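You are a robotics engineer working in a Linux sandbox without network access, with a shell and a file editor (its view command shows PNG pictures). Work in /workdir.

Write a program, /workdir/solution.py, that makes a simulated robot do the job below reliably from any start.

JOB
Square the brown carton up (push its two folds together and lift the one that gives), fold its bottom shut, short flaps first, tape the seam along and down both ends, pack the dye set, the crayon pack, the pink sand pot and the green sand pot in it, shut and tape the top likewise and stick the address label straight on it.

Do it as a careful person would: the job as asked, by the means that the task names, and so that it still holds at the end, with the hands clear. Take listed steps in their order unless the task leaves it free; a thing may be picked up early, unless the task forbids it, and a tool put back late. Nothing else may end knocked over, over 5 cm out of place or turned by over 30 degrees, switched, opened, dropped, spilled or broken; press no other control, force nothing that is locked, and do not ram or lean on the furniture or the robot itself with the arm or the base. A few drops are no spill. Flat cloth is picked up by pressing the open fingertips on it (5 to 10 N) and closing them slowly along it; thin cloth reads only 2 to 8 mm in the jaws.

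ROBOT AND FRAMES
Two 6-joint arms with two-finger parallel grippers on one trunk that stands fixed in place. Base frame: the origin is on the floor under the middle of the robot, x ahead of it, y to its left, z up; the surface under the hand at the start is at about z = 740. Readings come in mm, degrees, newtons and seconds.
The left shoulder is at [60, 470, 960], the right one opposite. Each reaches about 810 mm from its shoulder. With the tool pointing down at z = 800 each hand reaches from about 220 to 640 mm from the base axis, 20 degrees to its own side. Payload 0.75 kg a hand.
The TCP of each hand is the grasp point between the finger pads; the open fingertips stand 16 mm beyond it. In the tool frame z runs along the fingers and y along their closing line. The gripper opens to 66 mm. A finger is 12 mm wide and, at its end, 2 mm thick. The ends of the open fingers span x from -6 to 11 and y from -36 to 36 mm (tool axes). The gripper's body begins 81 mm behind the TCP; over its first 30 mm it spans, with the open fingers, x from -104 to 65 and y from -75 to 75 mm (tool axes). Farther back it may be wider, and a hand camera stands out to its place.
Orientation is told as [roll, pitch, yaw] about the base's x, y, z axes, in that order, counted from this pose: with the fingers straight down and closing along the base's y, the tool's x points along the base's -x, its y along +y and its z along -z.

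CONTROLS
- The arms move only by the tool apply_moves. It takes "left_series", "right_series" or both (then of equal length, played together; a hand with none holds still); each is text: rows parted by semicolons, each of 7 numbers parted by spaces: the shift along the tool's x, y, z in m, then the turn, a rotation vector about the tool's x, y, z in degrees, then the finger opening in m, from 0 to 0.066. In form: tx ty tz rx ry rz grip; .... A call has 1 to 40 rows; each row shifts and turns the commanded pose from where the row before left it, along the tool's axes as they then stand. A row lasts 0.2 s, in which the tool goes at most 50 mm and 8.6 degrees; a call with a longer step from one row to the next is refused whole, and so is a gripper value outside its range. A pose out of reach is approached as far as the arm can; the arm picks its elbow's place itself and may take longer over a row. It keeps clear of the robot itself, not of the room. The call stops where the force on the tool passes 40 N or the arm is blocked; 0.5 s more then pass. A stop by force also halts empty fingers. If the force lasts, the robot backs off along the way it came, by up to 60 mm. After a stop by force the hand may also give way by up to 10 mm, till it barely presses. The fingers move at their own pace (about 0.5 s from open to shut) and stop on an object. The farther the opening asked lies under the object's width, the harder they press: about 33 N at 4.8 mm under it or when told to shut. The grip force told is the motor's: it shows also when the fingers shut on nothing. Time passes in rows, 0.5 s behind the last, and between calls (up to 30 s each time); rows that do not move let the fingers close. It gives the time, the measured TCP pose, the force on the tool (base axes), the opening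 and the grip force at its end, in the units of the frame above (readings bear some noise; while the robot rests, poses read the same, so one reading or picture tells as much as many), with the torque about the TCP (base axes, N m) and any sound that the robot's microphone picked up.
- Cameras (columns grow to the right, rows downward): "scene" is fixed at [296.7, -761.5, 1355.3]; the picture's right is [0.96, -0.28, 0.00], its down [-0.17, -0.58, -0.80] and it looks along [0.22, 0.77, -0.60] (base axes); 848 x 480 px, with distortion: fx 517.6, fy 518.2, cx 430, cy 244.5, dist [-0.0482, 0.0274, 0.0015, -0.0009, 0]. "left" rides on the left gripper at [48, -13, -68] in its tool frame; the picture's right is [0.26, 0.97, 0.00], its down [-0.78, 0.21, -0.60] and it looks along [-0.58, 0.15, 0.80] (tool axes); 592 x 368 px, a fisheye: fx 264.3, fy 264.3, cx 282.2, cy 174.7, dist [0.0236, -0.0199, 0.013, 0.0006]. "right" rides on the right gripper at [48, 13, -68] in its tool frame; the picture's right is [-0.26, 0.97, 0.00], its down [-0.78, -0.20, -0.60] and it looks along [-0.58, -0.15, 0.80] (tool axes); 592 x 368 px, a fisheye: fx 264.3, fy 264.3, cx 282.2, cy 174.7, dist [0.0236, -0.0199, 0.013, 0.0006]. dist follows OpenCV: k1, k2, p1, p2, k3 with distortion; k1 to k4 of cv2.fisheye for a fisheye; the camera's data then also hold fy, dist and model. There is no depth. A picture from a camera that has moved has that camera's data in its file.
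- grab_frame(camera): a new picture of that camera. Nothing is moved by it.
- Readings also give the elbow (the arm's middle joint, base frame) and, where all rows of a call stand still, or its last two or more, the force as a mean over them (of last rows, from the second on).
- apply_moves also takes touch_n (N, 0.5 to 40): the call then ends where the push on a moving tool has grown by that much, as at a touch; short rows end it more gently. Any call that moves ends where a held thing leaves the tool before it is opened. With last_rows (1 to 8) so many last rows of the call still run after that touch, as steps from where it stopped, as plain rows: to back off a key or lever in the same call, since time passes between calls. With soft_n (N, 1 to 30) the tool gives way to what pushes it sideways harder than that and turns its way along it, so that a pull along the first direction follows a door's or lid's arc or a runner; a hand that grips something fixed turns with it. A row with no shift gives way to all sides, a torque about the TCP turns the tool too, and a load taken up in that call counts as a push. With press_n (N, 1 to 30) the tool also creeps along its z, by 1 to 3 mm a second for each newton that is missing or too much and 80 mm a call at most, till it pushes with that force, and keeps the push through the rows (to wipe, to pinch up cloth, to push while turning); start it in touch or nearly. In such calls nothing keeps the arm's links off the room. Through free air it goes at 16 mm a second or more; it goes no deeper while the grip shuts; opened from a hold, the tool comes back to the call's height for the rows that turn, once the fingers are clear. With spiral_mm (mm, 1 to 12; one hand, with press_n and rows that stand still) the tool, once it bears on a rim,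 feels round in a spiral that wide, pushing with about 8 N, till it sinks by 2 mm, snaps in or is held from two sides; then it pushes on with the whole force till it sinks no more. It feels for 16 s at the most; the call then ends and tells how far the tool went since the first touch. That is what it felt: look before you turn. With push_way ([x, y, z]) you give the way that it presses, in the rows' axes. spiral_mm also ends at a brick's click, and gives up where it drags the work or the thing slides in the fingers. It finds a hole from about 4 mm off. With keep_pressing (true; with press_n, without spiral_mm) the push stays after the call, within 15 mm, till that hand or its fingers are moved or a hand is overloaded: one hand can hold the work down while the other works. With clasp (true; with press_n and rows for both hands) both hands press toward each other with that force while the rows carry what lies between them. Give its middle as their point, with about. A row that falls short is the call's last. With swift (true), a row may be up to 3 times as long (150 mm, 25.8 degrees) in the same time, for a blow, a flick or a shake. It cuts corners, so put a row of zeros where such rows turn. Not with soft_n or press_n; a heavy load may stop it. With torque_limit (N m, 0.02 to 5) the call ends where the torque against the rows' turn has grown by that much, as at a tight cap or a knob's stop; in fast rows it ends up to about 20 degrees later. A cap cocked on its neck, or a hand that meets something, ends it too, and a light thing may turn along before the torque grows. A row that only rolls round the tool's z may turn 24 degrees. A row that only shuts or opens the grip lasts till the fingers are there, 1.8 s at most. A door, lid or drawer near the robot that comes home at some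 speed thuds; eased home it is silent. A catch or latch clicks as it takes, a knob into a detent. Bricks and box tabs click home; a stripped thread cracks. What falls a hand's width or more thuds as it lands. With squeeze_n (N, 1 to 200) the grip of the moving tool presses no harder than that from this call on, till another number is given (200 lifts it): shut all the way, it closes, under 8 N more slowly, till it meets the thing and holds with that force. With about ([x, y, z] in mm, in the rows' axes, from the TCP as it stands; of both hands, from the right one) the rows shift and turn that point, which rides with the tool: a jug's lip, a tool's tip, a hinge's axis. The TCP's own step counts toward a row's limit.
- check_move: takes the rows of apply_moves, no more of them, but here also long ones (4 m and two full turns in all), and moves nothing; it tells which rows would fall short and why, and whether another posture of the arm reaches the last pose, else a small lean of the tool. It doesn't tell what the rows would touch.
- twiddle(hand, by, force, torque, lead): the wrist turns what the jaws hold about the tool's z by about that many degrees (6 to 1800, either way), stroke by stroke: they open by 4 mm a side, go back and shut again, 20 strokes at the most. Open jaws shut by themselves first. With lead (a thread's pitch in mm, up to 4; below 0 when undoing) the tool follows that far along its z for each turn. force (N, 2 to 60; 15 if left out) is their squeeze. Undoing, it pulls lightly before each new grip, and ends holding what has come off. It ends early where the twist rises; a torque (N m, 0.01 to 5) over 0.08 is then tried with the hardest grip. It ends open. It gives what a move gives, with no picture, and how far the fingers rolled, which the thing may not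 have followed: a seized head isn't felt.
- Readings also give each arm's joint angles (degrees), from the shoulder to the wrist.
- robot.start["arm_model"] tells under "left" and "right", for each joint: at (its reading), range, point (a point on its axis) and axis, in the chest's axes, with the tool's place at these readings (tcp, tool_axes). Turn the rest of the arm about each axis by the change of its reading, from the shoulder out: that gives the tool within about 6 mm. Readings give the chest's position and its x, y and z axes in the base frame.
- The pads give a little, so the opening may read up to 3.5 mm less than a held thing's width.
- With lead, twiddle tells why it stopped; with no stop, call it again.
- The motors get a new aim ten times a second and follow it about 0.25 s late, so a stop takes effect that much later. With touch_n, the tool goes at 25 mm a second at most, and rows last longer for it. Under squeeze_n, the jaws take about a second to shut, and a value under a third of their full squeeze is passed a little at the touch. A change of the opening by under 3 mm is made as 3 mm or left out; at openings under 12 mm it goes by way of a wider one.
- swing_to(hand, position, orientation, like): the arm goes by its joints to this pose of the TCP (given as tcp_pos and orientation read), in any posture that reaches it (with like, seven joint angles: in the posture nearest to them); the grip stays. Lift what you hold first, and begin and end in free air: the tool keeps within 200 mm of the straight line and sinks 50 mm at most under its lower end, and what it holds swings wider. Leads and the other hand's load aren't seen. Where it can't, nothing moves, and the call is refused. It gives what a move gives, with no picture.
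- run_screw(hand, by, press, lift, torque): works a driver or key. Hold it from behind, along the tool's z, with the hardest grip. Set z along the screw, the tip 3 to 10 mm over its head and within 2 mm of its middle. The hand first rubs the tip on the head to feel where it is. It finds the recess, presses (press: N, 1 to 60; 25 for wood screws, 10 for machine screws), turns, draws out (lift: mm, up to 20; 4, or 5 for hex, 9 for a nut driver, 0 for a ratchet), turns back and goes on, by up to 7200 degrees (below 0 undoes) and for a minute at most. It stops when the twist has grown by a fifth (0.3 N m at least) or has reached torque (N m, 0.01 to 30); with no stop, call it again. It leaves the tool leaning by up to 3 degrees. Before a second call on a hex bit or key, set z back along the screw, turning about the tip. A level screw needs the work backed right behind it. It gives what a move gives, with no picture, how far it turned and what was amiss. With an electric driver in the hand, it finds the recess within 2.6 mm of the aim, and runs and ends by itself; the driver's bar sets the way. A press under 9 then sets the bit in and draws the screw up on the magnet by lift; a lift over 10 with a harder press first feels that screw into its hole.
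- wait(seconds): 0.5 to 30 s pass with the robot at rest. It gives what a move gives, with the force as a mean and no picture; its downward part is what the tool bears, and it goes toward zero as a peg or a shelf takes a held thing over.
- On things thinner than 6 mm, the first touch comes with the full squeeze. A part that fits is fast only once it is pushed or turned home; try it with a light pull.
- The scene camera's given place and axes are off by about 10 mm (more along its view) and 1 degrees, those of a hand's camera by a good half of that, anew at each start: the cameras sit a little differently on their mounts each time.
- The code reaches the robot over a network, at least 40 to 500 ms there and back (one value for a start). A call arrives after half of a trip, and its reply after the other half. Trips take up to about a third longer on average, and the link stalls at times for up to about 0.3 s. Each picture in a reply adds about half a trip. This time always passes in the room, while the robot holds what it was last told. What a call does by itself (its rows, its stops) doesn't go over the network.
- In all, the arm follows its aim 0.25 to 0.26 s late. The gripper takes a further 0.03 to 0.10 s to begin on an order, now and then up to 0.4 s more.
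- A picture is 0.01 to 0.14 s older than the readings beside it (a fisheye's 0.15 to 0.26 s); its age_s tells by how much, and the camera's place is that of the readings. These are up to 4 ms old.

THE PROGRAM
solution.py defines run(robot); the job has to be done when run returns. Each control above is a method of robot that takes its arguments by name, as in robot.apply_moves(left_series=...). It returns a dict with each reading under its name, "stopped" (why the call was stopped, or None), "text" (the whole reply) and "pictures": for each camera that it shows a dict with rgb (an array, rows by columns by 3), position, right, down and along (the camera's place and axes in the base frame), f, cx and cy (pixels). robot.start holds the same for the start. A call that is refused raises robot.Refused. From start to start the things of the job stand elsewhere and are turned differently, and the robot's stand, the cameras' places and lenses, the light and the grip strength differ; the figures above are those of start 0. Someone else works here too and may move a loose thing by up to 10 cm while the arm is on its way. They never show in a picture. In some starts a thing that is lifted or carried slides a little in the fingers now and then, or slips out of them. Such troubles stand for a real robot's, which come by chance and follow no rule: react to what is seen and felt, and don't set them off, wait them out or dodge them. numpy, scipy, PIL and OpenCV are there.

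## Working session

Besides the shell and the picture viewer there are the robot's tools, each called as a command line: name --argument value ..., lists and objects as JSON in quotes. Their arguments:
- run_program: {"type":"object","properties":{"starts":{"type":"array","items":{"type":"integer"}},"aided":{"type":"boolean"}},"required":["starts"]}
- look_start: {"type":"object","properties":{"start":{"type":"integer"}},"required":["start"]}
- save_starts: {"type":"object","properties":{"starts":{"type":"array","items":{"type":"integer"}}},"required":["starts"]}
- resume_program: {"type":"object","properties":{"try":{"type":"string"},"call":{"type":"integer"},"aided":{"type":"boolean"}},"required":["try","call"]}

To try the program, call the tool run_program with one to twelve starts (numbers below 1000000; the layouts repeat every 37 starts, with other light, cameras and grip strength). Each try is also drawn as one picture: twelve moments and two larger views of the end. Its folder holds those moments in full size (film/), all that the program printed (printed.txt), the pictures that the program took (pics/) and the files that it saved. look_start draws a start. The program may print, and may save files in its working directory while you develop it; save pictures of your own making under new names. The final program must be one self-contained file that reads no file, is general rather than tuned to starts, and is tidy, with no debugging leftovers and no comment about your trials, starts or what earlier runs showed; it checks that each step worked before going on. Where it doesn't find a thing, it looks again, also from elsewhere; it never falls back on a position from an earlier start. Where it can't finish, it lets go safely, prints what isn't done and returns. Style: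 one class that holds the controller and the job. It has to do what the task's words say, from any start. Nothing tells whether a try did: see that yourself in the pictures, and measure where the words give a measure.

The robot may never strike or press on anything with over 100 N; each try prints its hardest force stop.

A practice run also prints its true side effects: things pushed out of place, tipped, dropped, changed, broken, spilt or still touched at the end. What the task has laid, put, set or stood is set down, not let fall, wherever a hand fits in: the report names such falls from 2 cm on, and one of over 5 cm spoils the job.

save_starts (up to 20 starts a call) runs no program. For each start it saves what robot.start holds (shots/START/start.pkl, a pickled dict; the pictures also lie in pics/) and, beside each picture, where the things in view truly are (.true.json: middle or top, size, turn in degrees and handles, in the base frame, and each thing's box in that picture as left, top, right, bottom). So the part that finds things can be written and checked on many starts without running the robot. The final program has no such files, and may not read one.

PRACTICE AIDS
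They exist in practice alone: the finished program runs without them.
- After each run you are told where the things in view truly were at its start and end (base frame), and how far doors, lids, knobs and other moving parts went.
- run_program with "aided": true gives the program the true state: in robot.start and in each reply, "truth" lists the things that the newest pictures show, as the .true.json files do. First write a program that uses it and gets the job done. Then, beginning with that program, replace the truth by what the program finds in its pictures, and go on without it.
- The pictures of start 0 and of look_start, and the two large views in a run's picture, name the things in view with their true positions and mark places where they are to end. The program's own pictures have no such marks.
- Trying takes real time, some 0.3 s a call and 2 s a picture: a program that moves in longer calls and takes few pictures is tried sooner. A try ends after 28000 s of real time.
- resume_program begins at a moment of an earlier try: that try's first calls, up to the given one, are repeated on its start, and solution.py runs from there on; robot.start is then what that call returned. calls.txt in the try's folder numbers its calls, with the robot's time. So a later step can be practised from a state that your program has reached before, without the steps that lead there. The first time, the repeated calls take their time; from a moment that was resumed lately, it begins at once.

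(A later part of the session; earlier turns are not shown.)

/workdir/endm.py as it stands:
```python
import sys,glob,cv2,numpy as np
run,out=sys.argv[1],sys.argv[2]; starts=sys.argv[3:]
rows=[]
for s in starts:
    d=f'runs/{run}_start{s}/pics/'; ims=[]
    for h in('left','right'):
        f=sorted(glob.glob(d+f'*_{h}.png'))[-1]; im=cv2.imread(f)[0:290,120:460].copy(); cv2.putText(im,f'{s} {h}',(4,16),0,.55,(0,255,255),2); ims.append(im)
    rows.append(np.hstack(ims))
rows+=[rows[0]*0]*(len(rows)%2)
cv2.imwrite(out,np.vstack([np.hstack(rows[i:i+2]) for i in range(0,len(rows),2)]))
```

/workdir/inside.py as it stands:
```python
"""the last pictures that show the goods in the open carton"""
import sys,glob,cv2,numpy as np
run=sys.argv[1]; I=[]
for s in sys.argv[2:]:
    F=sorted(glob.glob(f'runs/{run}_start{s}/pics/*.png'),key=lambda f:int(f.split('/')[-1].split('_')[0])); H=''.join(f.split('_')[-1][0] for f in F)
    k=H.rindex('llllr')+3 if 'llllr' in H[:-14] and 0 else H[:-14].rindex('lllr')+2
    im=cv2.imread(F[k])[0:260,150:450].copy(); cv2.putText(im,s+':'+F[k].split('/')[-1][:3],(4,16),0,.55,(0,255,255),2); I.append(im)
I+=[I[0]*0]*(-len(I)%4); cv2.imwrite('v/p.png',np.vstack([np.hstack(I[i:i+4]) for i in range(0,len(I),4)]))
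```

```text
truly, at the start (base frame, mm): brown carton middle [385.0, -191.0, 742.0], turned -84.0 degrees; dye set middle [240.0, 12.0, 756.0], turned -170.0 degrees; brown carton inside top [343.0, -195.0, 818.0], turned -84.0 degrees; crayon pack middle [598.0, -34.0, 751.0], turned 175.0 degrees; sand pot middle [388.0, 21.0, 759.0], turned -91.0 degrees; sand pot middle [307.0, 101.0, 759.0], turned 125.0 degrees; address label middle [548.0, 116.0, 815.0], turned -108.0 degrees; brown carton back wall middle [401.0, -340.0, 751.0], turned to 178.0 degrees (shut 90.0, open 0.0); brown carton right wall middle [404.0, -375.0, 744.0], turned to 2.0 degrees (shut 90.0, open 0.0); brown carton back bottom flap middle [315.0, -349.0, 751.0], turned to 0.0 degrees (shut 90.0, open 0.0); brown carton back top flap middle [487.0, -331.0, 751.0], turned to 0.0 degrees (shut 90.0, open 0.0); label feeder middle [573.0, 108.0, 777.0], turned -108.0 degrees; brown carton right bottom flap middle [322.0, -383.0, 744.0], turned to -0.0 degrees (shut 90.0, open 0.0); brown carton right top flap middle [486.0, -366.0, 744.0], turned to -0.0 degrees (shut 90.0, open 0.0); brown carton left wall middle [381.0, -156.0, 748.0], turned to 2.0 degrees (shut 90.0, open 0.0); brown carton front bottom flap middle [299.0, -200.0, 742.0], turned to 0.0 degrees (shut 90.0, open 0.0)
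truly, at the end (base frame, mm): brown carton middle [454.0, -18.0, 790.0], turned -78.0 degrees; address label middle [351.0, -45.0, 841.0], turned -168.0 degrees; brown carton right top flap middle [394.0, -110.0, 832.0], turned to 93.7 degrees (shut 90.0, open 0.0); brown carton right wall middle [404.0, -147.0, 790.0], turned to 87.5 degrees (shut 90.0, open 0.0); brown carton back top flap middle [343.0, -49.0, 838.0], turned to 90.4 degrees (shut 90.0, open 0.0); brown carton left wall middle [356.0, 72.0, 790.0], turned to 87.5 degrees (shut 90.0, open 0.0); brown carton left top flap middle [365.0, 35.0, 831.0], turned to 95.0 degrees (shut 90.0, open 0.0); brown carton right bottom flap middle [394.0, -110.0, 745.0], turned to 89.7 degrees (shut 90.0, open 0.0); red tape gun middle [394.0, -596.0, 769.0], turned 9.0 degrees; brown carton front top flap middle [417.0, -26.0, 838.0], turned to 90.4 degrees (shut 90.0, open 0.0); label feeder middle [572.0, 108.0, 777.0], turned -108.0 degrees; brown carton back wall middle [305.0, -57.0, 790.0], turned to 92.5 degrees (shut 90.0, open 0.0); leaflet middle [746.0, -335.0, 873.0], turned -71.0 degrees
truly, parts that move: brown carton back wall turns from 90 (shut) to 0 (open) degrees: 178 at the start, 75.7 to 178 on the way, 92.5 at the end; brown carton right wall turns from 90 (shut) to 0 (open) degrees: 2 at the start, 2 to 104.3 on the way, 87.5 at the end; brown carton back bottom flap turns from 90 (shut) to 0 (open) degrees: 0 at the start, -10.8 to 90.4 on the way, 90 at the end; brown carton back top flap turns from 90 (shut) to 0 (open) degrees: 0 at the start, -1.3 to 90.4 on the way, 90.4 at the end; brown carton right bottom flap turns from 90 (shut) to 0 (open) degrees: -0 at the start, -0 to 155.2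 on the way, 89.7 at the end; brown carton right top flap turns from 90 (shut) to 0 (open) degrees: -0 at the start, -0 to 155 on the way, 93.7 at the end; brown carton left wall turns from 90 (shut) to 0 (open) degrees: 2 at the start, 2 to 104.3 on the way, 87.5 at the end; brown carton front bottom flap turns from 90 (shut) to 0 (open) degrees: 0 at the start, -0.8 to 90.5 on the way, 90 at the end
That didn't work: the crayon pack sits badly in the fingers
That didn't work: the crayon pack sits badly in the fingers
The carton is packed, taped and labelled.

start 383: the program ran to its end; ended at 1306 s after 570 calls; force stops 0; side effects: none; picture: runs/106_start383/film.png
truly, at the start (base frame, mm): brown carton middle [341.0, -85.0, 742.0], turned -91.0 degrees; dye set middle [307.0, 91.0, 756.0], turned 5.0 degrees; brown carton inside top [299.0, -84.0, 818.0], turned -91.0 degrees; crayon pack middle [332.0, 319.0, 751.0], turned 116.0 degrees; sand pot middle [348.0, 181.0, 759.0], turned -3.0 degrees; sand pot middle [525.0, 30.0, 759.0], turned -3.0 degrees; address label middle [439.0, 242.0, 815.0], turned -106.0 degrees; label feeder middle [464.0, 235.0, 777.0], turned -106.0 degrees; brown carton left wall middle [341.0, -50.0, 748.0], turned to 2.0 degrees (shut 90.0, open 0.0); brown carton left top flap middle [424.0, -51.0, 748.0], turned to 0.0 degrees (shut 90.0, open 0.0); brown carton left bottom flap middle [259.0, -48.0, 748.0], turned to 0.0 degrees (shut 90.0, open 0.0); brown carton front top flap middle [427.0, -86.0, 742.0], turned to 0.0 degrees (shut 90.0, open 0.0); brown carton front bottom flap middle [254.0, -83.0, 742.0], turned to 0.0 degrees (shut 90.0, open 0.0); brown carton back wall middle [338.0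, -235.0, 751.0], turned to 178.0 degrees (shut 90.0, open 0.0); brown carton back top flap middle [424.0, -236.0, 751.0], turned to 0.0 degrees (shut 90.0, open 0.0); brown carton back bottom flap middle [251.0, -233.0, 751.0], turned to 0.0 degrees (shut 90.0, open 0.0)
truly, at the end (base frame, mm): brown carton middle [442.0, -29.0, 790.0], turned -79.0 degrees; address label middle [336.0, -58.0, 840.0], turned -170.0 degrees; label feeder middle [464.0, 235.0, 777.0], turned -106.0 degrees; brown carton right top flap middle [379.0, -119.0, 832.0], turned to 93.0 degrees (shut 90.0, open 0.0); brown carton right wall middle [388.0, -156.0, 790.0], turned to 87.5 degrees (shut 90.0, open 0.0); red tape gun middle [437.0, -545.0, 769.0], turned 11.0 degrees; brown carton back top flap middle [330.0, -56.0, 838.0], turned to 90.4 degrees (shut 90.0, open 0.0); brown carton front top flap middle [405.0, -36.0, 838.0], turned to 90.3 degrees (shut 90.0, open 0.0); brown carton left wall middle [347.0, 64.0, 790.0], turned to 87.5 degrees (shut 90.0, open 0.0); brown carton left top flap middle [355.0, 27.0, 834.0], turned to 90.4 degrees (shut 90.0, open 0.0); brown carton back wall middle [292.0, -63.0, 790.0], turned to 92.5 degrees (shut 90.0, open 0.0); leaflet middle [768.0, -169.0, 873.0], turned -102.0 degrees
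truly, parts that move: brown carton left wall turns from 90 (shut) to 0 (open) degrees: 2 at the start, 2 to 104.4 on the way, 87.5 at the end; brown carton left top flap turns from 90 (shut) to 0 (open) degrees: 0 at the start, -1.7 to 147.5 on the way, 90.4 at the end; brown carton left bottom flap turns from 90 (shut) to 0 (open) degrees: 0 at the start, 0 to 152.8 on the way, 89.7 at the end; brown carton front top flap turns from 90 (shut) to 0 (open) degrees: 0 at the start, 0 to 90.4 on the way, 90.3 at the end; brown carton front bottom flap turns from 90 (shut) to 0 (open) degrees: 0 at the start, -1.5 to 90.5 on the way, 90 at the end; brown carton back wall turns from 90 (shut) to 0 (open) degrees: 178 at the start, 75.6 to 178 on the way, 92.5 at the end; brown carton back top flap turns from 90 (shut) to 0 (open) degrees: 0 at the start, -1.1 to 90.4 on the way, 90.4 at the end; brown carton back bottom flap turns from 90 (shut) to 0 (open) degrees: 0 at the start, -8.1 to 90.5 on the way, 90 at the end
That didn't work: stopped in row 7 (left hand): the held thing left the tool; the commanded pose is now the measured one
The carton is packed, taped and labelled.

start 384: the program ran to its end; ended at 1298 s after 606 calls; force stops 0; side effects: none; picture: runs/106_start384/film.png
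truly, at the start (base frame, mm): brown carton middle [471.0, -189.0, 742.0], turned -79.0 degrees; dye set middle [358.0, 236.0, 756.0], turned -60.0 degrees; brown carton inside top [429.0, -197.0, 818.0], turned -79.0 degrees; crayon pack middle [518.0, 30.0, 751.0], turned 146.0 degrees; sand pot middle [392.0, 17.0, 759.0], turned 129.0 degrees; sand pot middle [472.0, 137.0, 759.0], turned -106.0 degrees; address label middle [633.0, 95.0, 815.0], turned -105.0 degrees; brown carton left bottom flap middle [383.0, -170.0, 748.0], turned to 0.0 degrees (shut 90.0, open 0.0); brown carton front bottom flap middle [386.0, -205.0, 742.0], turned to 0.0 degrees (shut 90.0, open 0.0); brown carton left wall middle [464.0, -154.0, 748.0], turned to 2.0 degrees (shut 90.0, open 0.0); brown carton back bottom flap middle [414.0, -352.0, 751.0], turned to 0.0 degrees (shut 90.0, open 0.0); brown carton back wall middle [499.0, -336.0, 751.0], turned to 178.0 degrees (shut 90.0, open 0.0); brown carton right bottom flap middle [425.0, -386.0, 744.0], turned to -0.0 degrees (shut 90.0, open 0.0); brown carton left top flap middle [545.0, -139.0, 748.0], turned to 0.0 degrees (shut 90.0, open 0.0); brown carton front top flap middle [556.0, -173.0, 742.0], turned to 0.0 degrees (shut 90.0, open 0.0); brown carton right wall middle [506.0, -371.0, 744.0], turned to 2.0 degrees (shut 90.0, open 0.0)
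truly, at the end (base frame, mm): brown carton middle [450.0, 18.0, 790.0], turned -77.0 degrees; address label middle [348.0, -13.0, 840.0], turned -168.0 degrees; brown carton right wall middle [401.0, -111.0, 790.0], turned to 87.4 degrees (shut 90.0, open 0.0); brown carton right top flap middle [391.0, -74.0, 832.0], turned to 93.8 degrees (shut 90.0, open 0.0); brown carton left top flap middle [361.0, 70.0, 834.0], turned to 90.7 degrees (shut 90.0, open 0.0); brown carton left wall middle [350.0, 107.0, 790.0], turned to 87.4 degrees (shut 90.0, open 0.0); brown carton back top flap middle [339.0, -14.0, 838.0], turned to 90.4 degrees (shut 90.0, open 0.0); brown carton front top flap middle [413.0, 10.0, 838.0], turned to 90.3 degrees (shut 90.0, open 0.0); brown carton right bottom flap middle [391.0, -74.0, 745.0], turned to 89.7 degrees (shut 90.0, open 0.0); red tape gun middle [492.0, -594.0, 769.0], turned 9.0 degrees; brown carton back wall middle [302.0, -23.0, 790.0], turned to 92.6 degrees (shut 90.0, open 0.0); label feeder middle [658.0, 88.0, 777.0], turned -105.0 degrees
truly, parts that move: brown carton left bottom flap turns from 90 (shut) to 0 (open) degrees: 0 at the start, 0 to 154.7 on the way, 89.7 at the end; brown carton front bottom flap turns from 90 (shut) to 0 (open) degrees: 0 at the start, -1.5 to 90.4 on the way, 90 at the end; brown carton left wall turns from 90 (shut) to 0 (open) degrees: 2 at the start, 2 to 103.6 on the way, 87.4 at the end; brown carton back bottom flap turns from 90 (shut) to 0 (open) degrees: 0 at the start, -10.4 to 90.4 on the way, 90 at the end; brown carton back wall turns from 90 (shut) to 0 (open) degrees: 178 at the start, 76.4 to 178 on the way, 92.6 at the end; brown carton right bottom flap turns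 from 90 (shut) to 0 (open) degrees: -0 at the start, -0 to 154.8 on the way, 89.7 at the end; brown carton left top flap turns from 90 (shut) to 0 (open) degrees: 0 at the start, -2 to 147.5 on the way, 90.7 at the end; brown carton front top flap turns from 90 (shut) to 0 (open) degrees: 0 at the start, 0 to 90.3 on the way, 90.3 at the end
That didn't work: the crayon pack isn't in the fingers
That didn't work: stopped in row 3 (left hand): the held thing left the tool; the commanded pose is now the measured one
The carton is packed, taped and labelled.
```

```bash
cd /workdir && export OMP_NUM_THREADS=1 && cmp solution.py job.py && cp solution.py final_106.py && python3 endm.py 106 v/e1.png 370 372 373 374 376 377 && python3 endm.py 106 v/e2.png 378 380 381 382 383 384 && python3 inside.py 106 370 372 373 374 376 377 378 380 381 382 383 384; ls v | head -50
```

```text
a.png
b.png
c.png
e1.png
e2.png
m.png
o1.txt
o2.txt
p.png
seen_086_start1.npy
seen_086_start13.npy
seen_086_start5.npy
seen_086_start52.npy
t3.out
```

View /workdir/v/e1.png

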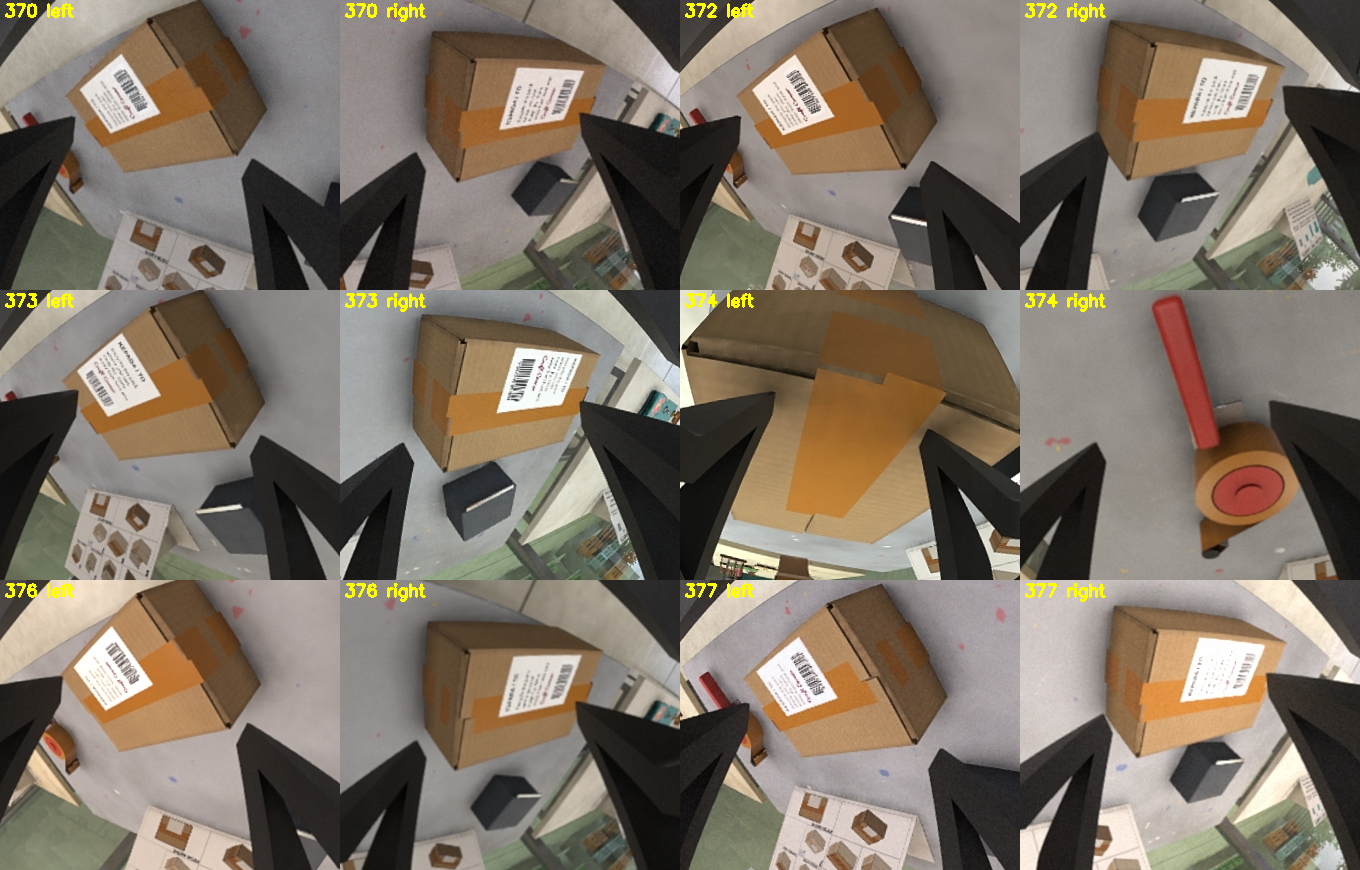

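View /workdir/v/e2.png

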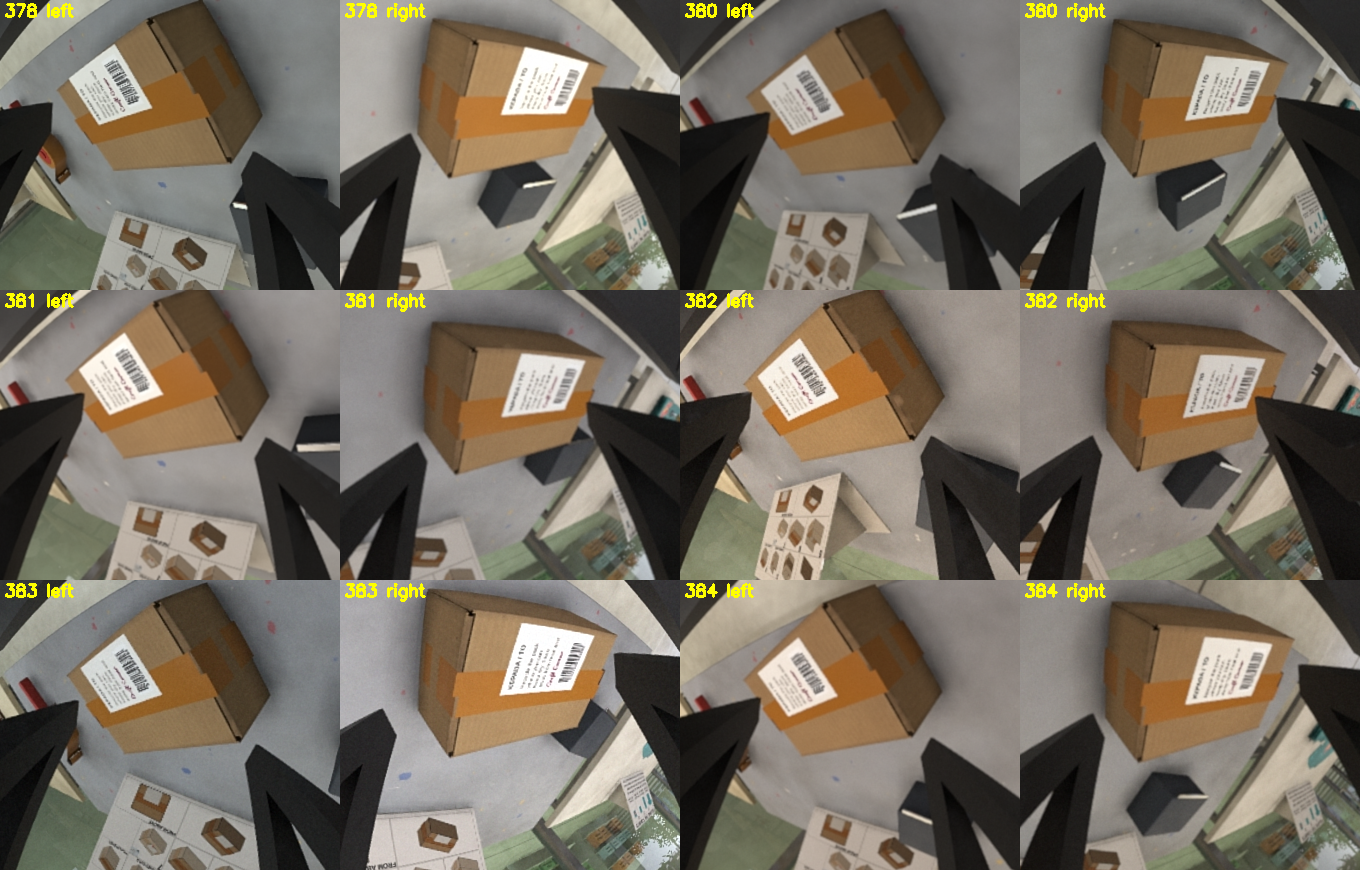

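View /workdir/v/p.png

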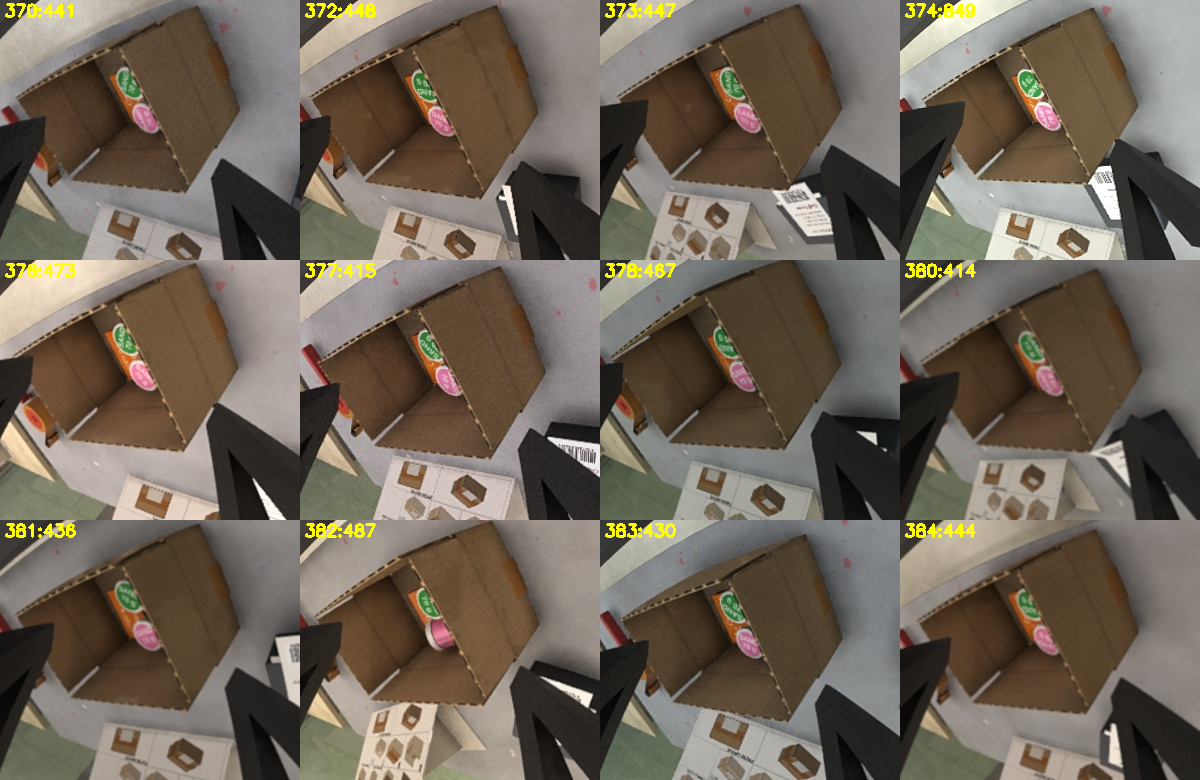

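```bash
cd /workdir && cat endm.py; ls runs/106_start374; ls runs/106_start374/pics | grep png | sort -n | tail -8; cat runs/106_start374/printed.txt; echo; cat runs/106_start382/printed.txt; cat src/j_job.py
```

```text
import sys,glob,cv2,numpy as np
run,out=sys.argv[1],sys.argv[2]; starts=sys.argv[3:]
rows=[]
for s in starts:
    d=f'runs/{run}_start{s}/pics/'; ims=[]
    for h in('left','right'):
        f=sorted(glob.glob(d+f'*_{h}.png'))[-1]; im=cv2.imread(f)[0:290,120:460].copy(); cv2.putText(im,f'{s} {h}',(4,16),0,.55,(0,255,255),2); ims.append(im)
    rows.append(np.hstack(ims))
rows+=[rows[0]*0]*(len(rows)%2)
cv2.imwrite(out,np.vstack([np.hstack(rows[i:i+2]) for i in range(0,len(rows),2)]))
calls.txt
film
film.png
pics
printed.txt
solution.py
1000_right.png
1003_left.png
1004_right.png
1012_left.png
1030_right.png
1033_right.png
1054_left.png
1055_right.png
That didn't work: the carton doesn't open
That didn't work: the carton isn't where and as it should be
That didn't work: the carton doesn't open
That didn't work: the carton isn't where and as it should be
That didn't work: the carton doesn't open
That didn't work: the carton isn't where and as it should be
That didn't work: right hand out of reach, approached as far as the arm can
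That didn't work: the carton isn't where and as it should be
The carton is packed, taped and labelled.

That didn't work: the crayon pack sits badly in the fingers
That didn't work: the crayon pack sits badly in the fingers
The carton is packed, taped and labelled.

    # ------------------------------------------------------------------ the job

    def check(self, good, trouble):
        if not good:
            raise RuntimeError(trouble)

    def attempt(self, action):
        """Tells whether an action worked, and keeps its trouble if not."""
        try:
            action()
        except Exception as trouble:
            self.trouble = str(trouble)
            print(f"That didn't work: {trouble}")
            return False
        return True

    def persist(self, action, tries, look_again=None):
        """Tries an action till it works; after each failure the hands let go."""
        for left in reversed(range(tries)):
            if self.attempt(action):
                return
            self.check(left, self.trouble)
            self.let_go()
            if look_again:
                look_again()

    def let_go(self):
        """Puts the tape gun down, opens the fingers where they hold something and lifts both hands clear."""
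        if self.lever["right"].any():
            self.leave_gun()
        self.move(*[goal(grip=min(self.opening(h) + 25, 66), push=O) for h in HANDS], hold=2)
        self.fly(*[self.raised(h, self.state[h], self.want(h)[2] + 40) for h in HANDS], bend=0, step=15)
        self.fly(*map(self.rest, HANDS), over=1020)

    def take_stock(self):
        """Calibrates the arms and finds everything on the table."""
        views = self.survey()
        self.calibrate(views)
        self.balance(views)
        self.edges = self.table_edges(views)
        for name in LOOKS:
            if not self.locate(views, name):
                self.search("right" if name in ("tape gun", "flat carton") else "left", name)
        label, self.flat = self.things["label"], self.things.pop("flat carton")
        self.things["feeder"] = block(label["p"] + 26 * heading(label["yaw"] + 90), label["yaw"], (120, 118, 74))

    def fixtures(self):
        return [self.things[name] for name in ("label", "feeder", "tape gun")]

    def choose_station(self):
        """Where the carton is worked on, how far left of that it is packed, and where it lands for that. Gives the zones this takes."""
        def zone(u, v, length, width, swing=0):
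            return block(self.spot(u, v, TABLE), SEAM + swing, (length, width, 99))

        def room(*zones):
            return min(18, *(gap(corners(b, 7), zones) for b in self.fixtures()))

        found = []
        for x, y in product(range(350, 411, 10), range(-50, 21, 10)):
            self.set_carton(vec(x, y), SEAM)
            above = [(vec(*g["p"][:2], 943) - d * self.a, g["R"], d) for g in map(self.stowed, GOODS) for d in range(0, 120, 10)]
            aside = max((d + 10 for p, R, d in above if not self.reaches("left", p, R)), default=0)
            zones = [zone(0, 0, 280, 116, swing) for swing in (0, 45, 90, 135)]
            zones += [zone(30, 0, 400, 170), zone(-aside, 0, 240, 170), zone(-277, -24, 76, 68)]
            cost = abs(x - 378) / 4 + abs(y + 5) / 6 + max(self.edges[0] + 100 - x, 0) / 2 - 2 * room(*zones, zone(-220, 0, 30, 136))
            found.append((cost, x, y, aside, zones))
        _, x, y, self.aside, zones = min(found)
        self.station = vec(x, y, 0)
        self.set_carton(self.station, SEAM)
        self.open_carton = self.outline(-self.aside, RIM["open"], 14)
        self.landing = max((-self.aside, 0, 40, 80), key=lambda u: room(zone(u, 17, 526, 126)))
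        return zones + [zone(self.landing, -11, 526, 66)]

    def squaring_ease(self, flat, obstacles):
        """How well the hands can square the carton up where it lies. The stiffer it proves, the more a short lever counts."""
        a, (x, y, _) = heading(flat["yaw"]), flat["p"]
        near, far = flat["p"] - 195 * a, flat["p"] + 197 * a
        room = min(gap(corners(b, 7), [flat]) for b in obstacles)
        lever = (flat["p"] - SHOULDER) @ heading(flat["yaw"] + 90)
        return (min(self.ease("left", obstacles, goal(near, lean(a, 30), 66), goal(near + 11 * Z, lean(a, 52), 66)),
                    self.ease("right", obstacles, goal(far, lean(-a, 42), 66)), 4 * room - 8, 13)
                - max(abs(flat["yaw"] + 90) - 7, 0) - max(abs(x - 440) - 35, 0) / 4 - max(self.edges[0] + 110 - x, -190 - y, 0) / 4
                - self.stiffness * max(lever - 340, 0) / 8)

    def choose_place(self, obstacles):
        """Where the carton is squared up."""
        found = [(self.squaring_ease(self.flat, obstacles), -1, self.flat)]
        for x, y, yaw in product(range(380, 481, 20), range(-240, -39, 20), (-97, -90, -83)):
            place = block(vec(x, y, TABLE), yaw, self.flat["dims"])
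            cost = size(place["p"] - self.flat["p"]) / 60 + abs(yaw + 90) / 7 + abs(x - 440) / 40 + 3
            found.append((self.squaring_ease(place, obstacles) - cost, len(found), place))
        return max(found)[2]

    def make_room(self):
        """Moves the goods out of the way of the carton and the hands."""
        flat = self.flat
        self.place = place = self.choose_place(self.fixtures())
        zones = [block(flat["p"] + t * (place["p"] - flat["p"]), flat["yaw"] + t * (place["yaw"] - flat["yaw"]), (380, 250, 99))
                 for t in np.linspace(0, 1, 5)]
        zones += self.choose_station() + [{**place, "dims": vec(680, 110, 99)}]
        for _ in range(28):
            amiss = [name for name in GOODS if gap(corners(self.things[name], 4), zones[1:]) < 3
                     or self.packing_grip(name, self.things[name])[0] < 0]
            if not amiss:
                return
            self.clear(sorted(amiss, key=lambda name: 6 * ("pot" in name) - self.parking_grip(name, self.things[name])[0]), zones)
        raise RuntimeError("the goods don't get out of the way")

    def open_up(self):
        """Slides the flat carton to its place, opens it and stands it up."""
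        self.set_carton(self.flat["p"] - 75 * heading(self.flat["yaw"]), self.flat["yaw"])
        for _ in range(12):
            self.slant = self.find_carton("lying", self.slant)
            self.flat = {**self.flat, "p": self.spot(75, 0, TABLE), "yaw": self.yaw}
            if self.slant > 20:
                self.stand_up(self.slant, np.minimum(self.station, 385) + 120 * heading(SEAM), SEAM)
                return
            if size(self.flat["p"] - self.place["p"]) > 15 or abs(self.yaw - self.place["yaw"]) > 4:
                self.drag(self.flat, self.place)
                continue
            if not self.attempt(self.square_up):
                self.let_go()
                self.place = self.choose_place(self.others())
                self.stiffness += 1
            self.slant = 30
        raise RuntimeError("the carton doesn't open")

    def find_standing(self):
        self.slant = self.find_carton("standing", self.slant)

    def erect(self):
        """Opens the carton and stands it up, bottom up. If it slips on the way, it may have landed either way."""
        for _ in range(5):
            if not self.attempt(self.open_up):
                self.let_go()
            if self.attempt(self.find_standing):
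                return
        raise RuntimeError("the carton doesn't stand")

    def fill(self):
        """Turns the carton over and packs it."""
        self.persist(self.lift_carton, 3)
        self.turn_over(self.station + self.landing * heading(SEAM))
        if self.landing + self.aside:
            self.shove("right", self.landing + self.aside)
        self.find_open()
        for name in STOWED:
            self.pack(name)
        del self.things["carton"]
        if self.aside:
            self.shove("left", self.aside)
        self.find_carton("open")

    def steps(self):
        return [("finding the things", self.take_stock), ("making room", self.make_room), ("squaring the carton up", self.erect),
                ("folding the bottom", lambda: self.shut("bottom")), ("taping the bottom", lambda: self.tape("bottom")),
                ("packing", self.fill), ("folding the top", lambda: self.shut("top")), ("taping the top", lambda: self.tape("top")),
                ("putting the tape gun back", self.restore_gun), ("sticking the label on", self.label)]

    def work(self):
        """Does the steps in their order, as far as they succeed, and takes the hands away."""
        steps = self.steps()
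        while steps and self.attempt(steps[0][1]):
            steps.pop(0)
        print("Not done: " + ", ".join(name for name, _ in steps) if steps else "The carton is packed, taped and labelled.")
        self.attempt(self.let_go)


def run(robot):
    Packer(robot).work()
```

```bash
cd /workdir && cat src/g_carton.py
```

```text
    # ------------------------------------------------------------------ the carton

    def set_carton(self, middle, yaw):
        self.middle, self.yaw = vec(*middle[:2], 0), yaw
        self.a, self.f = heading(yaw), heading(yaw + 90)

    def spot(self, u, v, z):
        return self.middle + u * self.a + v * self.f + z * Z

    def away(self, hand):
        return self.a if hand == "left" else -self.a

    def slide(self, hands, on):
        """Presses the fingertips on a thing and slides it; on(hand, t, lift) is a hand's waypoint at the share t of the way."""
        def pressed(hand, t, lift, push):
            return {**on(hand, t, lift), "push": -push * Z}

        self.fly(*[on(h, 0, 60) if h in hands else self.rest(h) for h in HANDS], over=950)
        self.move(**{h: [on(h, 0, 12), pressed(h, 0, 0, 3), pressed(h, 0, 0, 7)] for h in hands}, step=8, hold=1)
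        lift = {h: max(self.force(h)[2] - 19, 0) / 4 for h in hands}
        self.move(**{h: [pressed(h, t, lift[h], 7) for t in np.linspace(0, 1, 5)] for h in hands}, step=10, spin=3, hold=2)
        self.move(**{h: [pressed(h, 1, 15, 0), on(h, 1, 80)] for h in hands}, step=15)

    def drag(self, flat, place):
        """Slides the flat carton toward a place, with both hands if they reach it."""
        def on(hand, t, lift):
            swing, k = by * (t - .5), 1 if hand == "right" else -1
            p = flat["p"] + t * (place["p"] - flat["p"]) + k * spread * heading(swing - 90) + (10 + lift) * Z
            return goal(p, lean(heading(swing + 55 * k), 20), 66)

        hands, by = HANDS, np.clip(place["yaw"] - flat["yaw"], -45, 45)
        spread = 97 / max(abs(cos(flat["yaw"] + by / 2)), .65)
        if not all(self.reaches("left", g["p"], g["R"]) for g in (on("left", t, 0) for t in (0, .5, 1))):
            hands, spread = HANDS[1:], 0
        self.slide(hands, on)
        self.set_carton(place["p"] - 75 * heading(flat["yaw"] + by), flat["yaw"] + by)

    def square_up(self):
        """Pushes the folds together, lifts the right one and holds the walls up till their creases have set."""
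        a, near, far = self.a, self.spot(-110, 0, TABLE), self.spot(260, 0, TABLE)
        self.fly(goal(near - 10 * a + 55 * Z, lean(a, 30), 66), goal(far + 12 * a + 55 * Z, lean(-a, 42), 66), over=880)
        for _ in range(3):
            self.move(goal(near - 8 * a + 16 * Z), goal(far + 10 * a + 18 * Z), step=12)
            self.settle(*HANDS, tolerance=2.5)
            self.move(goal(near - 7 * a + Z), goal(far + 9 * a + 2 * Z), step=4)
            heights = vec(*(self.pose(h)[0][2] for h in HANDS))
            on_top = heights > TABLE + vec(9, 11)
            if not any(on_top):
                break
            near, far = near - 7 * on_top[0] * a, far + 7 * on_top[1] * a
        near[2], far[2] = heights
        self.check(not any(on_top), "the fingers aren't on the table beside the folds")
        self.state["right"]["way"] = np.zeros(6)
        self.move([goal(near - 4 * a, push=-10 * Z), goal(push=8 * a - 10 * Z), goal(push=14 * a - 10 * Z)],
                  [goal(far, push=-2 * Z), goal(push=-10 * a - 2 * Z), goal(push=-17 * a - 2 * Z)], step=4)

        def fold(angle, **more):
            return goal(far + 150 * ((cos(angle) - 1) * a + sin(angle) * Z) - 3 * a - 7 * Z, **more)

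        force = min(self.utmost("right", -a), 25)
        self.go("right", goal(push=-force * a - 2 * Z), fold(12, push=-force * a), step=4)
        if self.lack("right") < 22:
            self.move([goal(push=12 * a - 10 * Z), goal(push=8 * a - 8 * Z)], [fold(20, push=-13 * a), fold(30, push=-8 * a)], step=8)
            self.move(goal(push=6 * a - 3 * Z), [fold(40, push=-6 * a - 2 * Z), fold(50, push=-5 * a - 2 * Z)], step=10)
        gave = self.lack("right") < 15
        if gave:
            self.go("left", goal(near + 2 * a + 11 * Z, lean(a, 52), push=4 * a), spin=4)
            self.move(goal(near - 6 * a + 11 * Z), [fold(t) for t in np.linspace(58, 95, 5)], step=12)
            self.call("wait", seconds=10)
            self.go("right", *[fold(t, push=O) for t in np.linspace(87, 30, 6)], goal(fold(30)["p"] + 30 * a), step=15)
        else:
            self.go("right", fold(12), step=12)
        self.move([goal(near - 20 * a + 40 * Z, push=O), goal(near - 50 * a + 200 * Z, lean(a, 30))],
                  [goal(push=O), goal(fold(30)["p"] + 50 * a + 150 * Z)])
        self.check(gave, "the fold doesn't give")

    def stand_up(self, slant, middle, yaw):
        """Takes the open carton by its back bottom flap and stands it, bottom up, with its back wall where that will stay."""
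        a, f, height = self.a, self.f, 5 + 150 * sin(slant)
        edge = self.spot(150 * cos(slant) - 50, -124, TABLE + height)

        def pitched(deg, swing=0):
            return turn(swing * Z) @ frame(cos(deg) * f - sin(deg) * Z, a) @ turn(-18 * Y)

        first = next((deg for deg in (35, 42) if self.reaches("right", edge, pitched(deg))), 49)
        self.fly(right=goal(edge + 7 * f + 80 * Z, pitched(first), 66), over=edge[2] + 110)
        self.go("right", goal(edge + 7 * f + 14 * Z), goal(edge + 28 * f), step=14)
        start = edge + 34 * f + (first - 9) * Z
        self.go("right", goal(start, grip=0), step=8, hold=2)
        self.check(1 < self.opening("right") < 8, "the flap of the open carton isn't in the fingers")
        swing = yaw - self.yaw
        self.set_carton(middle, yaw)
        end, path = self.spot(-50, WIDE - 2, 0), []
        for t in np.linspace(.13, 1, 6):
            tip = 90 * t ** .7
            p = start + (end - start) * t
            p[2] = TABLE + 222 * sin(tip) + (start[2] - TABLE) * cos(tip) + 4
            path.append(goal(p, pitched(first + (90 - first) * t, swing * t)))
        self.go("right", *path, goal(end + 972 * Z), step=15, spin=4, hold=2)
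        self.go("right", goal(grip=66), hold=2)
        self.go("right", goal(self.spot(10, WIDE - 2, 1018), lean(-self.a, 38)))

    def pinch(self, hand, u, v, rim, tilt, grip=50):
        """Holds a standing long flap, leaning to the hand's own side."""
        p = self.spot(u, v * (WIDE - 2), rim + 45)
        for R in (turn(roll * self.a) @ lean(self.away(hand), tilt + more) for roll in (0, 10, 20) for more in (0, 5, 10, 15)):
            above = p - 60 * R[:, 2] / -R[2, 2]
            if self.reaches(hand, p, R) and self.reaches(hand, above, R):
                break
        self.fly(**{hand: goal(above, R, grip)}, over=rim + 105)
        self.go(hand, goal(p), step=20)
        self.go(hand, goal(grip=0), hold=1)
        self.check(1 < self.opening(hand) < 8, "a long flap isn't in the fingers")

    def unpinch(self, hand):
        self.go(hand, goal(grip=40, push=O), hold=1)
        ahead = self.state[hand]["R"][:, 2]
        self.go(hand, goal(self.want(hand) + 55 * ahead / ahead[2]))

    def carry(self, middle, yaw):
        """Slides the carton, which the right hand holds by a flap, to another place, and sets that flap upright."""
        swing, held = turn((yaw - self.yaw) * Z), self.want("right") - self.middle
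        self.set_carton(middle, yaw)
        x, _, z = (swing @ self.state["right"]["R"]).T @ (np.eye(3) - np.outer(self.f, self.f))
        self.go("right", goal(middle + swing @ held, frame(z, x)), step=10, spin=3)

    def on_flap(self, end, rim, angle, along=44, off=5, push=0, v=30):
        """A waypoint off the outside of the short flap at the left (-1) or right end, folded by an angle."""
        outside = cos(angle) * end * self.a + sin(angle) * Z
        p = self.spot(end * (110 - along * sin(angle)), v, rim - 7 + along * cos(angle))
        return goal(p + off * outside, push=-push * outside)

    def strain(self):
        """By how much the hands lack their places relative to each other."""
        return size(self.pose("left")[0] - self.want("left") - self.pose("right")[0] + self.want("right"))

    def lock_square(self, shift):
        """Carries the slanting walls against two fingers, which square them, and folds the first flap between the long ones."""
        def on(*numbers):
            return self.on_flap(-1, rim, *numbers, v=17)

        rim, a, angles = RIM["bottom"], heading(SEAM), (0, 20, 40, 60, 80, 102)
        self.pinch("right", 20, 1, rim, 30, 32)
        self.carry(self.station + shift * a, SEAM)
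        self.set_carton(self.station, SEAM)
        self.fly(goal(on(0, 105, 36)["p"], lean(a, 50), 36), over=rim + 105)
        self.go("left", on(0, 60, 30), step=20)
        self.move(on(0, 60, 10, 2), goal(self.want("right") - shift * a, push=-3 * a), step=8)
        for push in (4, 6, 8):
            self.move([on(t, 60 - t / 9, 3, push * (1 - t / 200)) for t in angles],
                      [goal(push=-push * cos(t / 1.5) * a) for t in angles], step=7)
            self.call("wait", seconds=4)
            folded = self.pose("left")[0][2] - self.want("left")[2] < 17
            self.move([on(55, 54, 12), on(10, 110) if folded else on(0, 62, 15)], goal(push=O), step=20)
            if folded:
                self.slant = 88
                return
        raise RuntimeError("the walls don't come square")

    def fold_short(self, hand, rim):
        """Folds the short flap on the hand's side well past level and holds it there till its crease has set."""
        end = -1 if hand == "left" else 1
        R = lean(self.f, 10)
        self.fly(**{hand: goal(self.on_flap(end, rim, 0, 105, 36)["p"], R, 0)}, over=rim + 105)
        self.go(hand, self.on_flap(end, rim, 0, 58, 36), step=20)
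        self.go(hand, *[self.on_flap(end, rim, t, max(44, 58 - t / 7), push=t / 30) for t in (0, 25, 55, 85, 115, 140, 158)], step=8)
        self.call("wait", seconds=9)
        self.check(self.lack(hand) < 24, "a short flap doesn't fold")
        self.go(hand, self.on_flap(end, rim, 130), self.on_flap(end, rim, 100), self.on_flap(end, rim, 60, 50, 15),
                self.on_flap(end, rim, 20, 110), step=20)

    def fold_long(self, rim):
        """Folds both long flaps near their middles, each against the other hand's hold, till their creases have set."""
        def sweep(*stations):
            self.move([goal(push=-18 * Z - .8 * n * f) for _, _, n in stations],
                      [goal(front + d * f + z * Z, push=n * f - max(5 - n, 0) * Z) for d, z, n in stations], step=8)

        a, f = self.a, self.f
        back, front, held = self.spot(-36, 77, rim - 2), self.spot(32, -77, rim - 2), not self.creased
        if held:
            self.pinch("right", 29, -1, rim, 38)
            self.go("right", goal(push=2 * f - 6 * Z))
        self.fly(goal(back + 35 * f + 105 * Z, lean(a, 48), 0), over=rim + 105)
        self.go("left", goal(back + 32 * f + 55 * Z), step=20)
        self.go("left", *[goal(back - d * f + z * Z, push=-n * f - (5 - n) * Z)
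                          for d, z, n in ((0, 54, 3), (22, 50, 5), (38, 36, 3), (45, 18, 1), (46, 3, 0))], step=8)
        self.check(self.wait_for(lambda: self.lack("left") < 20, 9), "the back flap doesn't fold")
        self.creased = True
        self.go("left", goal(back - 43 * f + 2 * Z, lean(a, 24)), goal(push=-18 * Z))
        if held:
            self.unpinch("right")
        else:
            self.fly(right=goal(front - 35 * f + 98 * Z, lean(-a, 43)), over=rim + 105)
        self.go("right", goal(front - 35 * f + 98 * Z, grip=0), goal(front - 30 * f + 58 * Z), step=20)
        sweep((0, 58, 3), (25, 55, 5), (42, 44, 4))
        for push in (7, 10):
            if self.strain() > 16:
                sweep((44, 46, push), (46, 40, push))
                self.call("wait", seconds=2)
        sweep((53, 26, 2), (51, 3, 0))
        self.go("right", goal(push=-10 * Z))
        self.call("wait", seconds=6)
        self.check(self.lack("right") < 20 and self.strain() < 26, "the front flap doesn't fold")
        self.go("right", goal(self.want("right") + 60 * Z, push=O), goal(self.spot(100, -130, rim + 150)))
        self.go("left", goal(self.want("left") + 65 * Z, push=O), step=15)

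    def hold_shut(self, rim):
        """Presses both long flaps down with the left hand's open fingers, one on each side of the seam."""
        p = self.spot(-80, 0, rim)
        self.fly(goal(p + 68 * Z, lean(self.a, 24), 66), over=rim + 60)
        self.settle("left")
        self.go("left", goal(p + 2 * Z, push=-8 * Z), goal(push=-16 * Z), step=10)
        self.check(abs(self.pose("left")[0][2] - rim) < 12, "the long flaps aren't down")

    def fold_shorts(self, rim):
        self.pinch("left", -70, 1, rim, 45)
        if self.opening("right") < 8:
            self.unpinch("right")
        self.fold_short("right", rim)
        self.pinch("right", 62, 1, rim, 38)
        self.unpinch("left")
        self.fold_short("left", rim)
        self.unpinch("right")

    def shut(self, side):
        """Folds one side of the carton shut, short flaps first."""
        def shorts():
            if side == "bottom":
                self.lock_square(120)
            self.fold_shorts(RIM[side])

        self.persist(shorts, 5, self.find_standing if side == "bottom" else lambda: self.find_carton("open"))
        self.creased = False
        self.persist(lambda: self.fold_long(RIM[side]), 3, lambda: self.find_carton(side, 65))
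```

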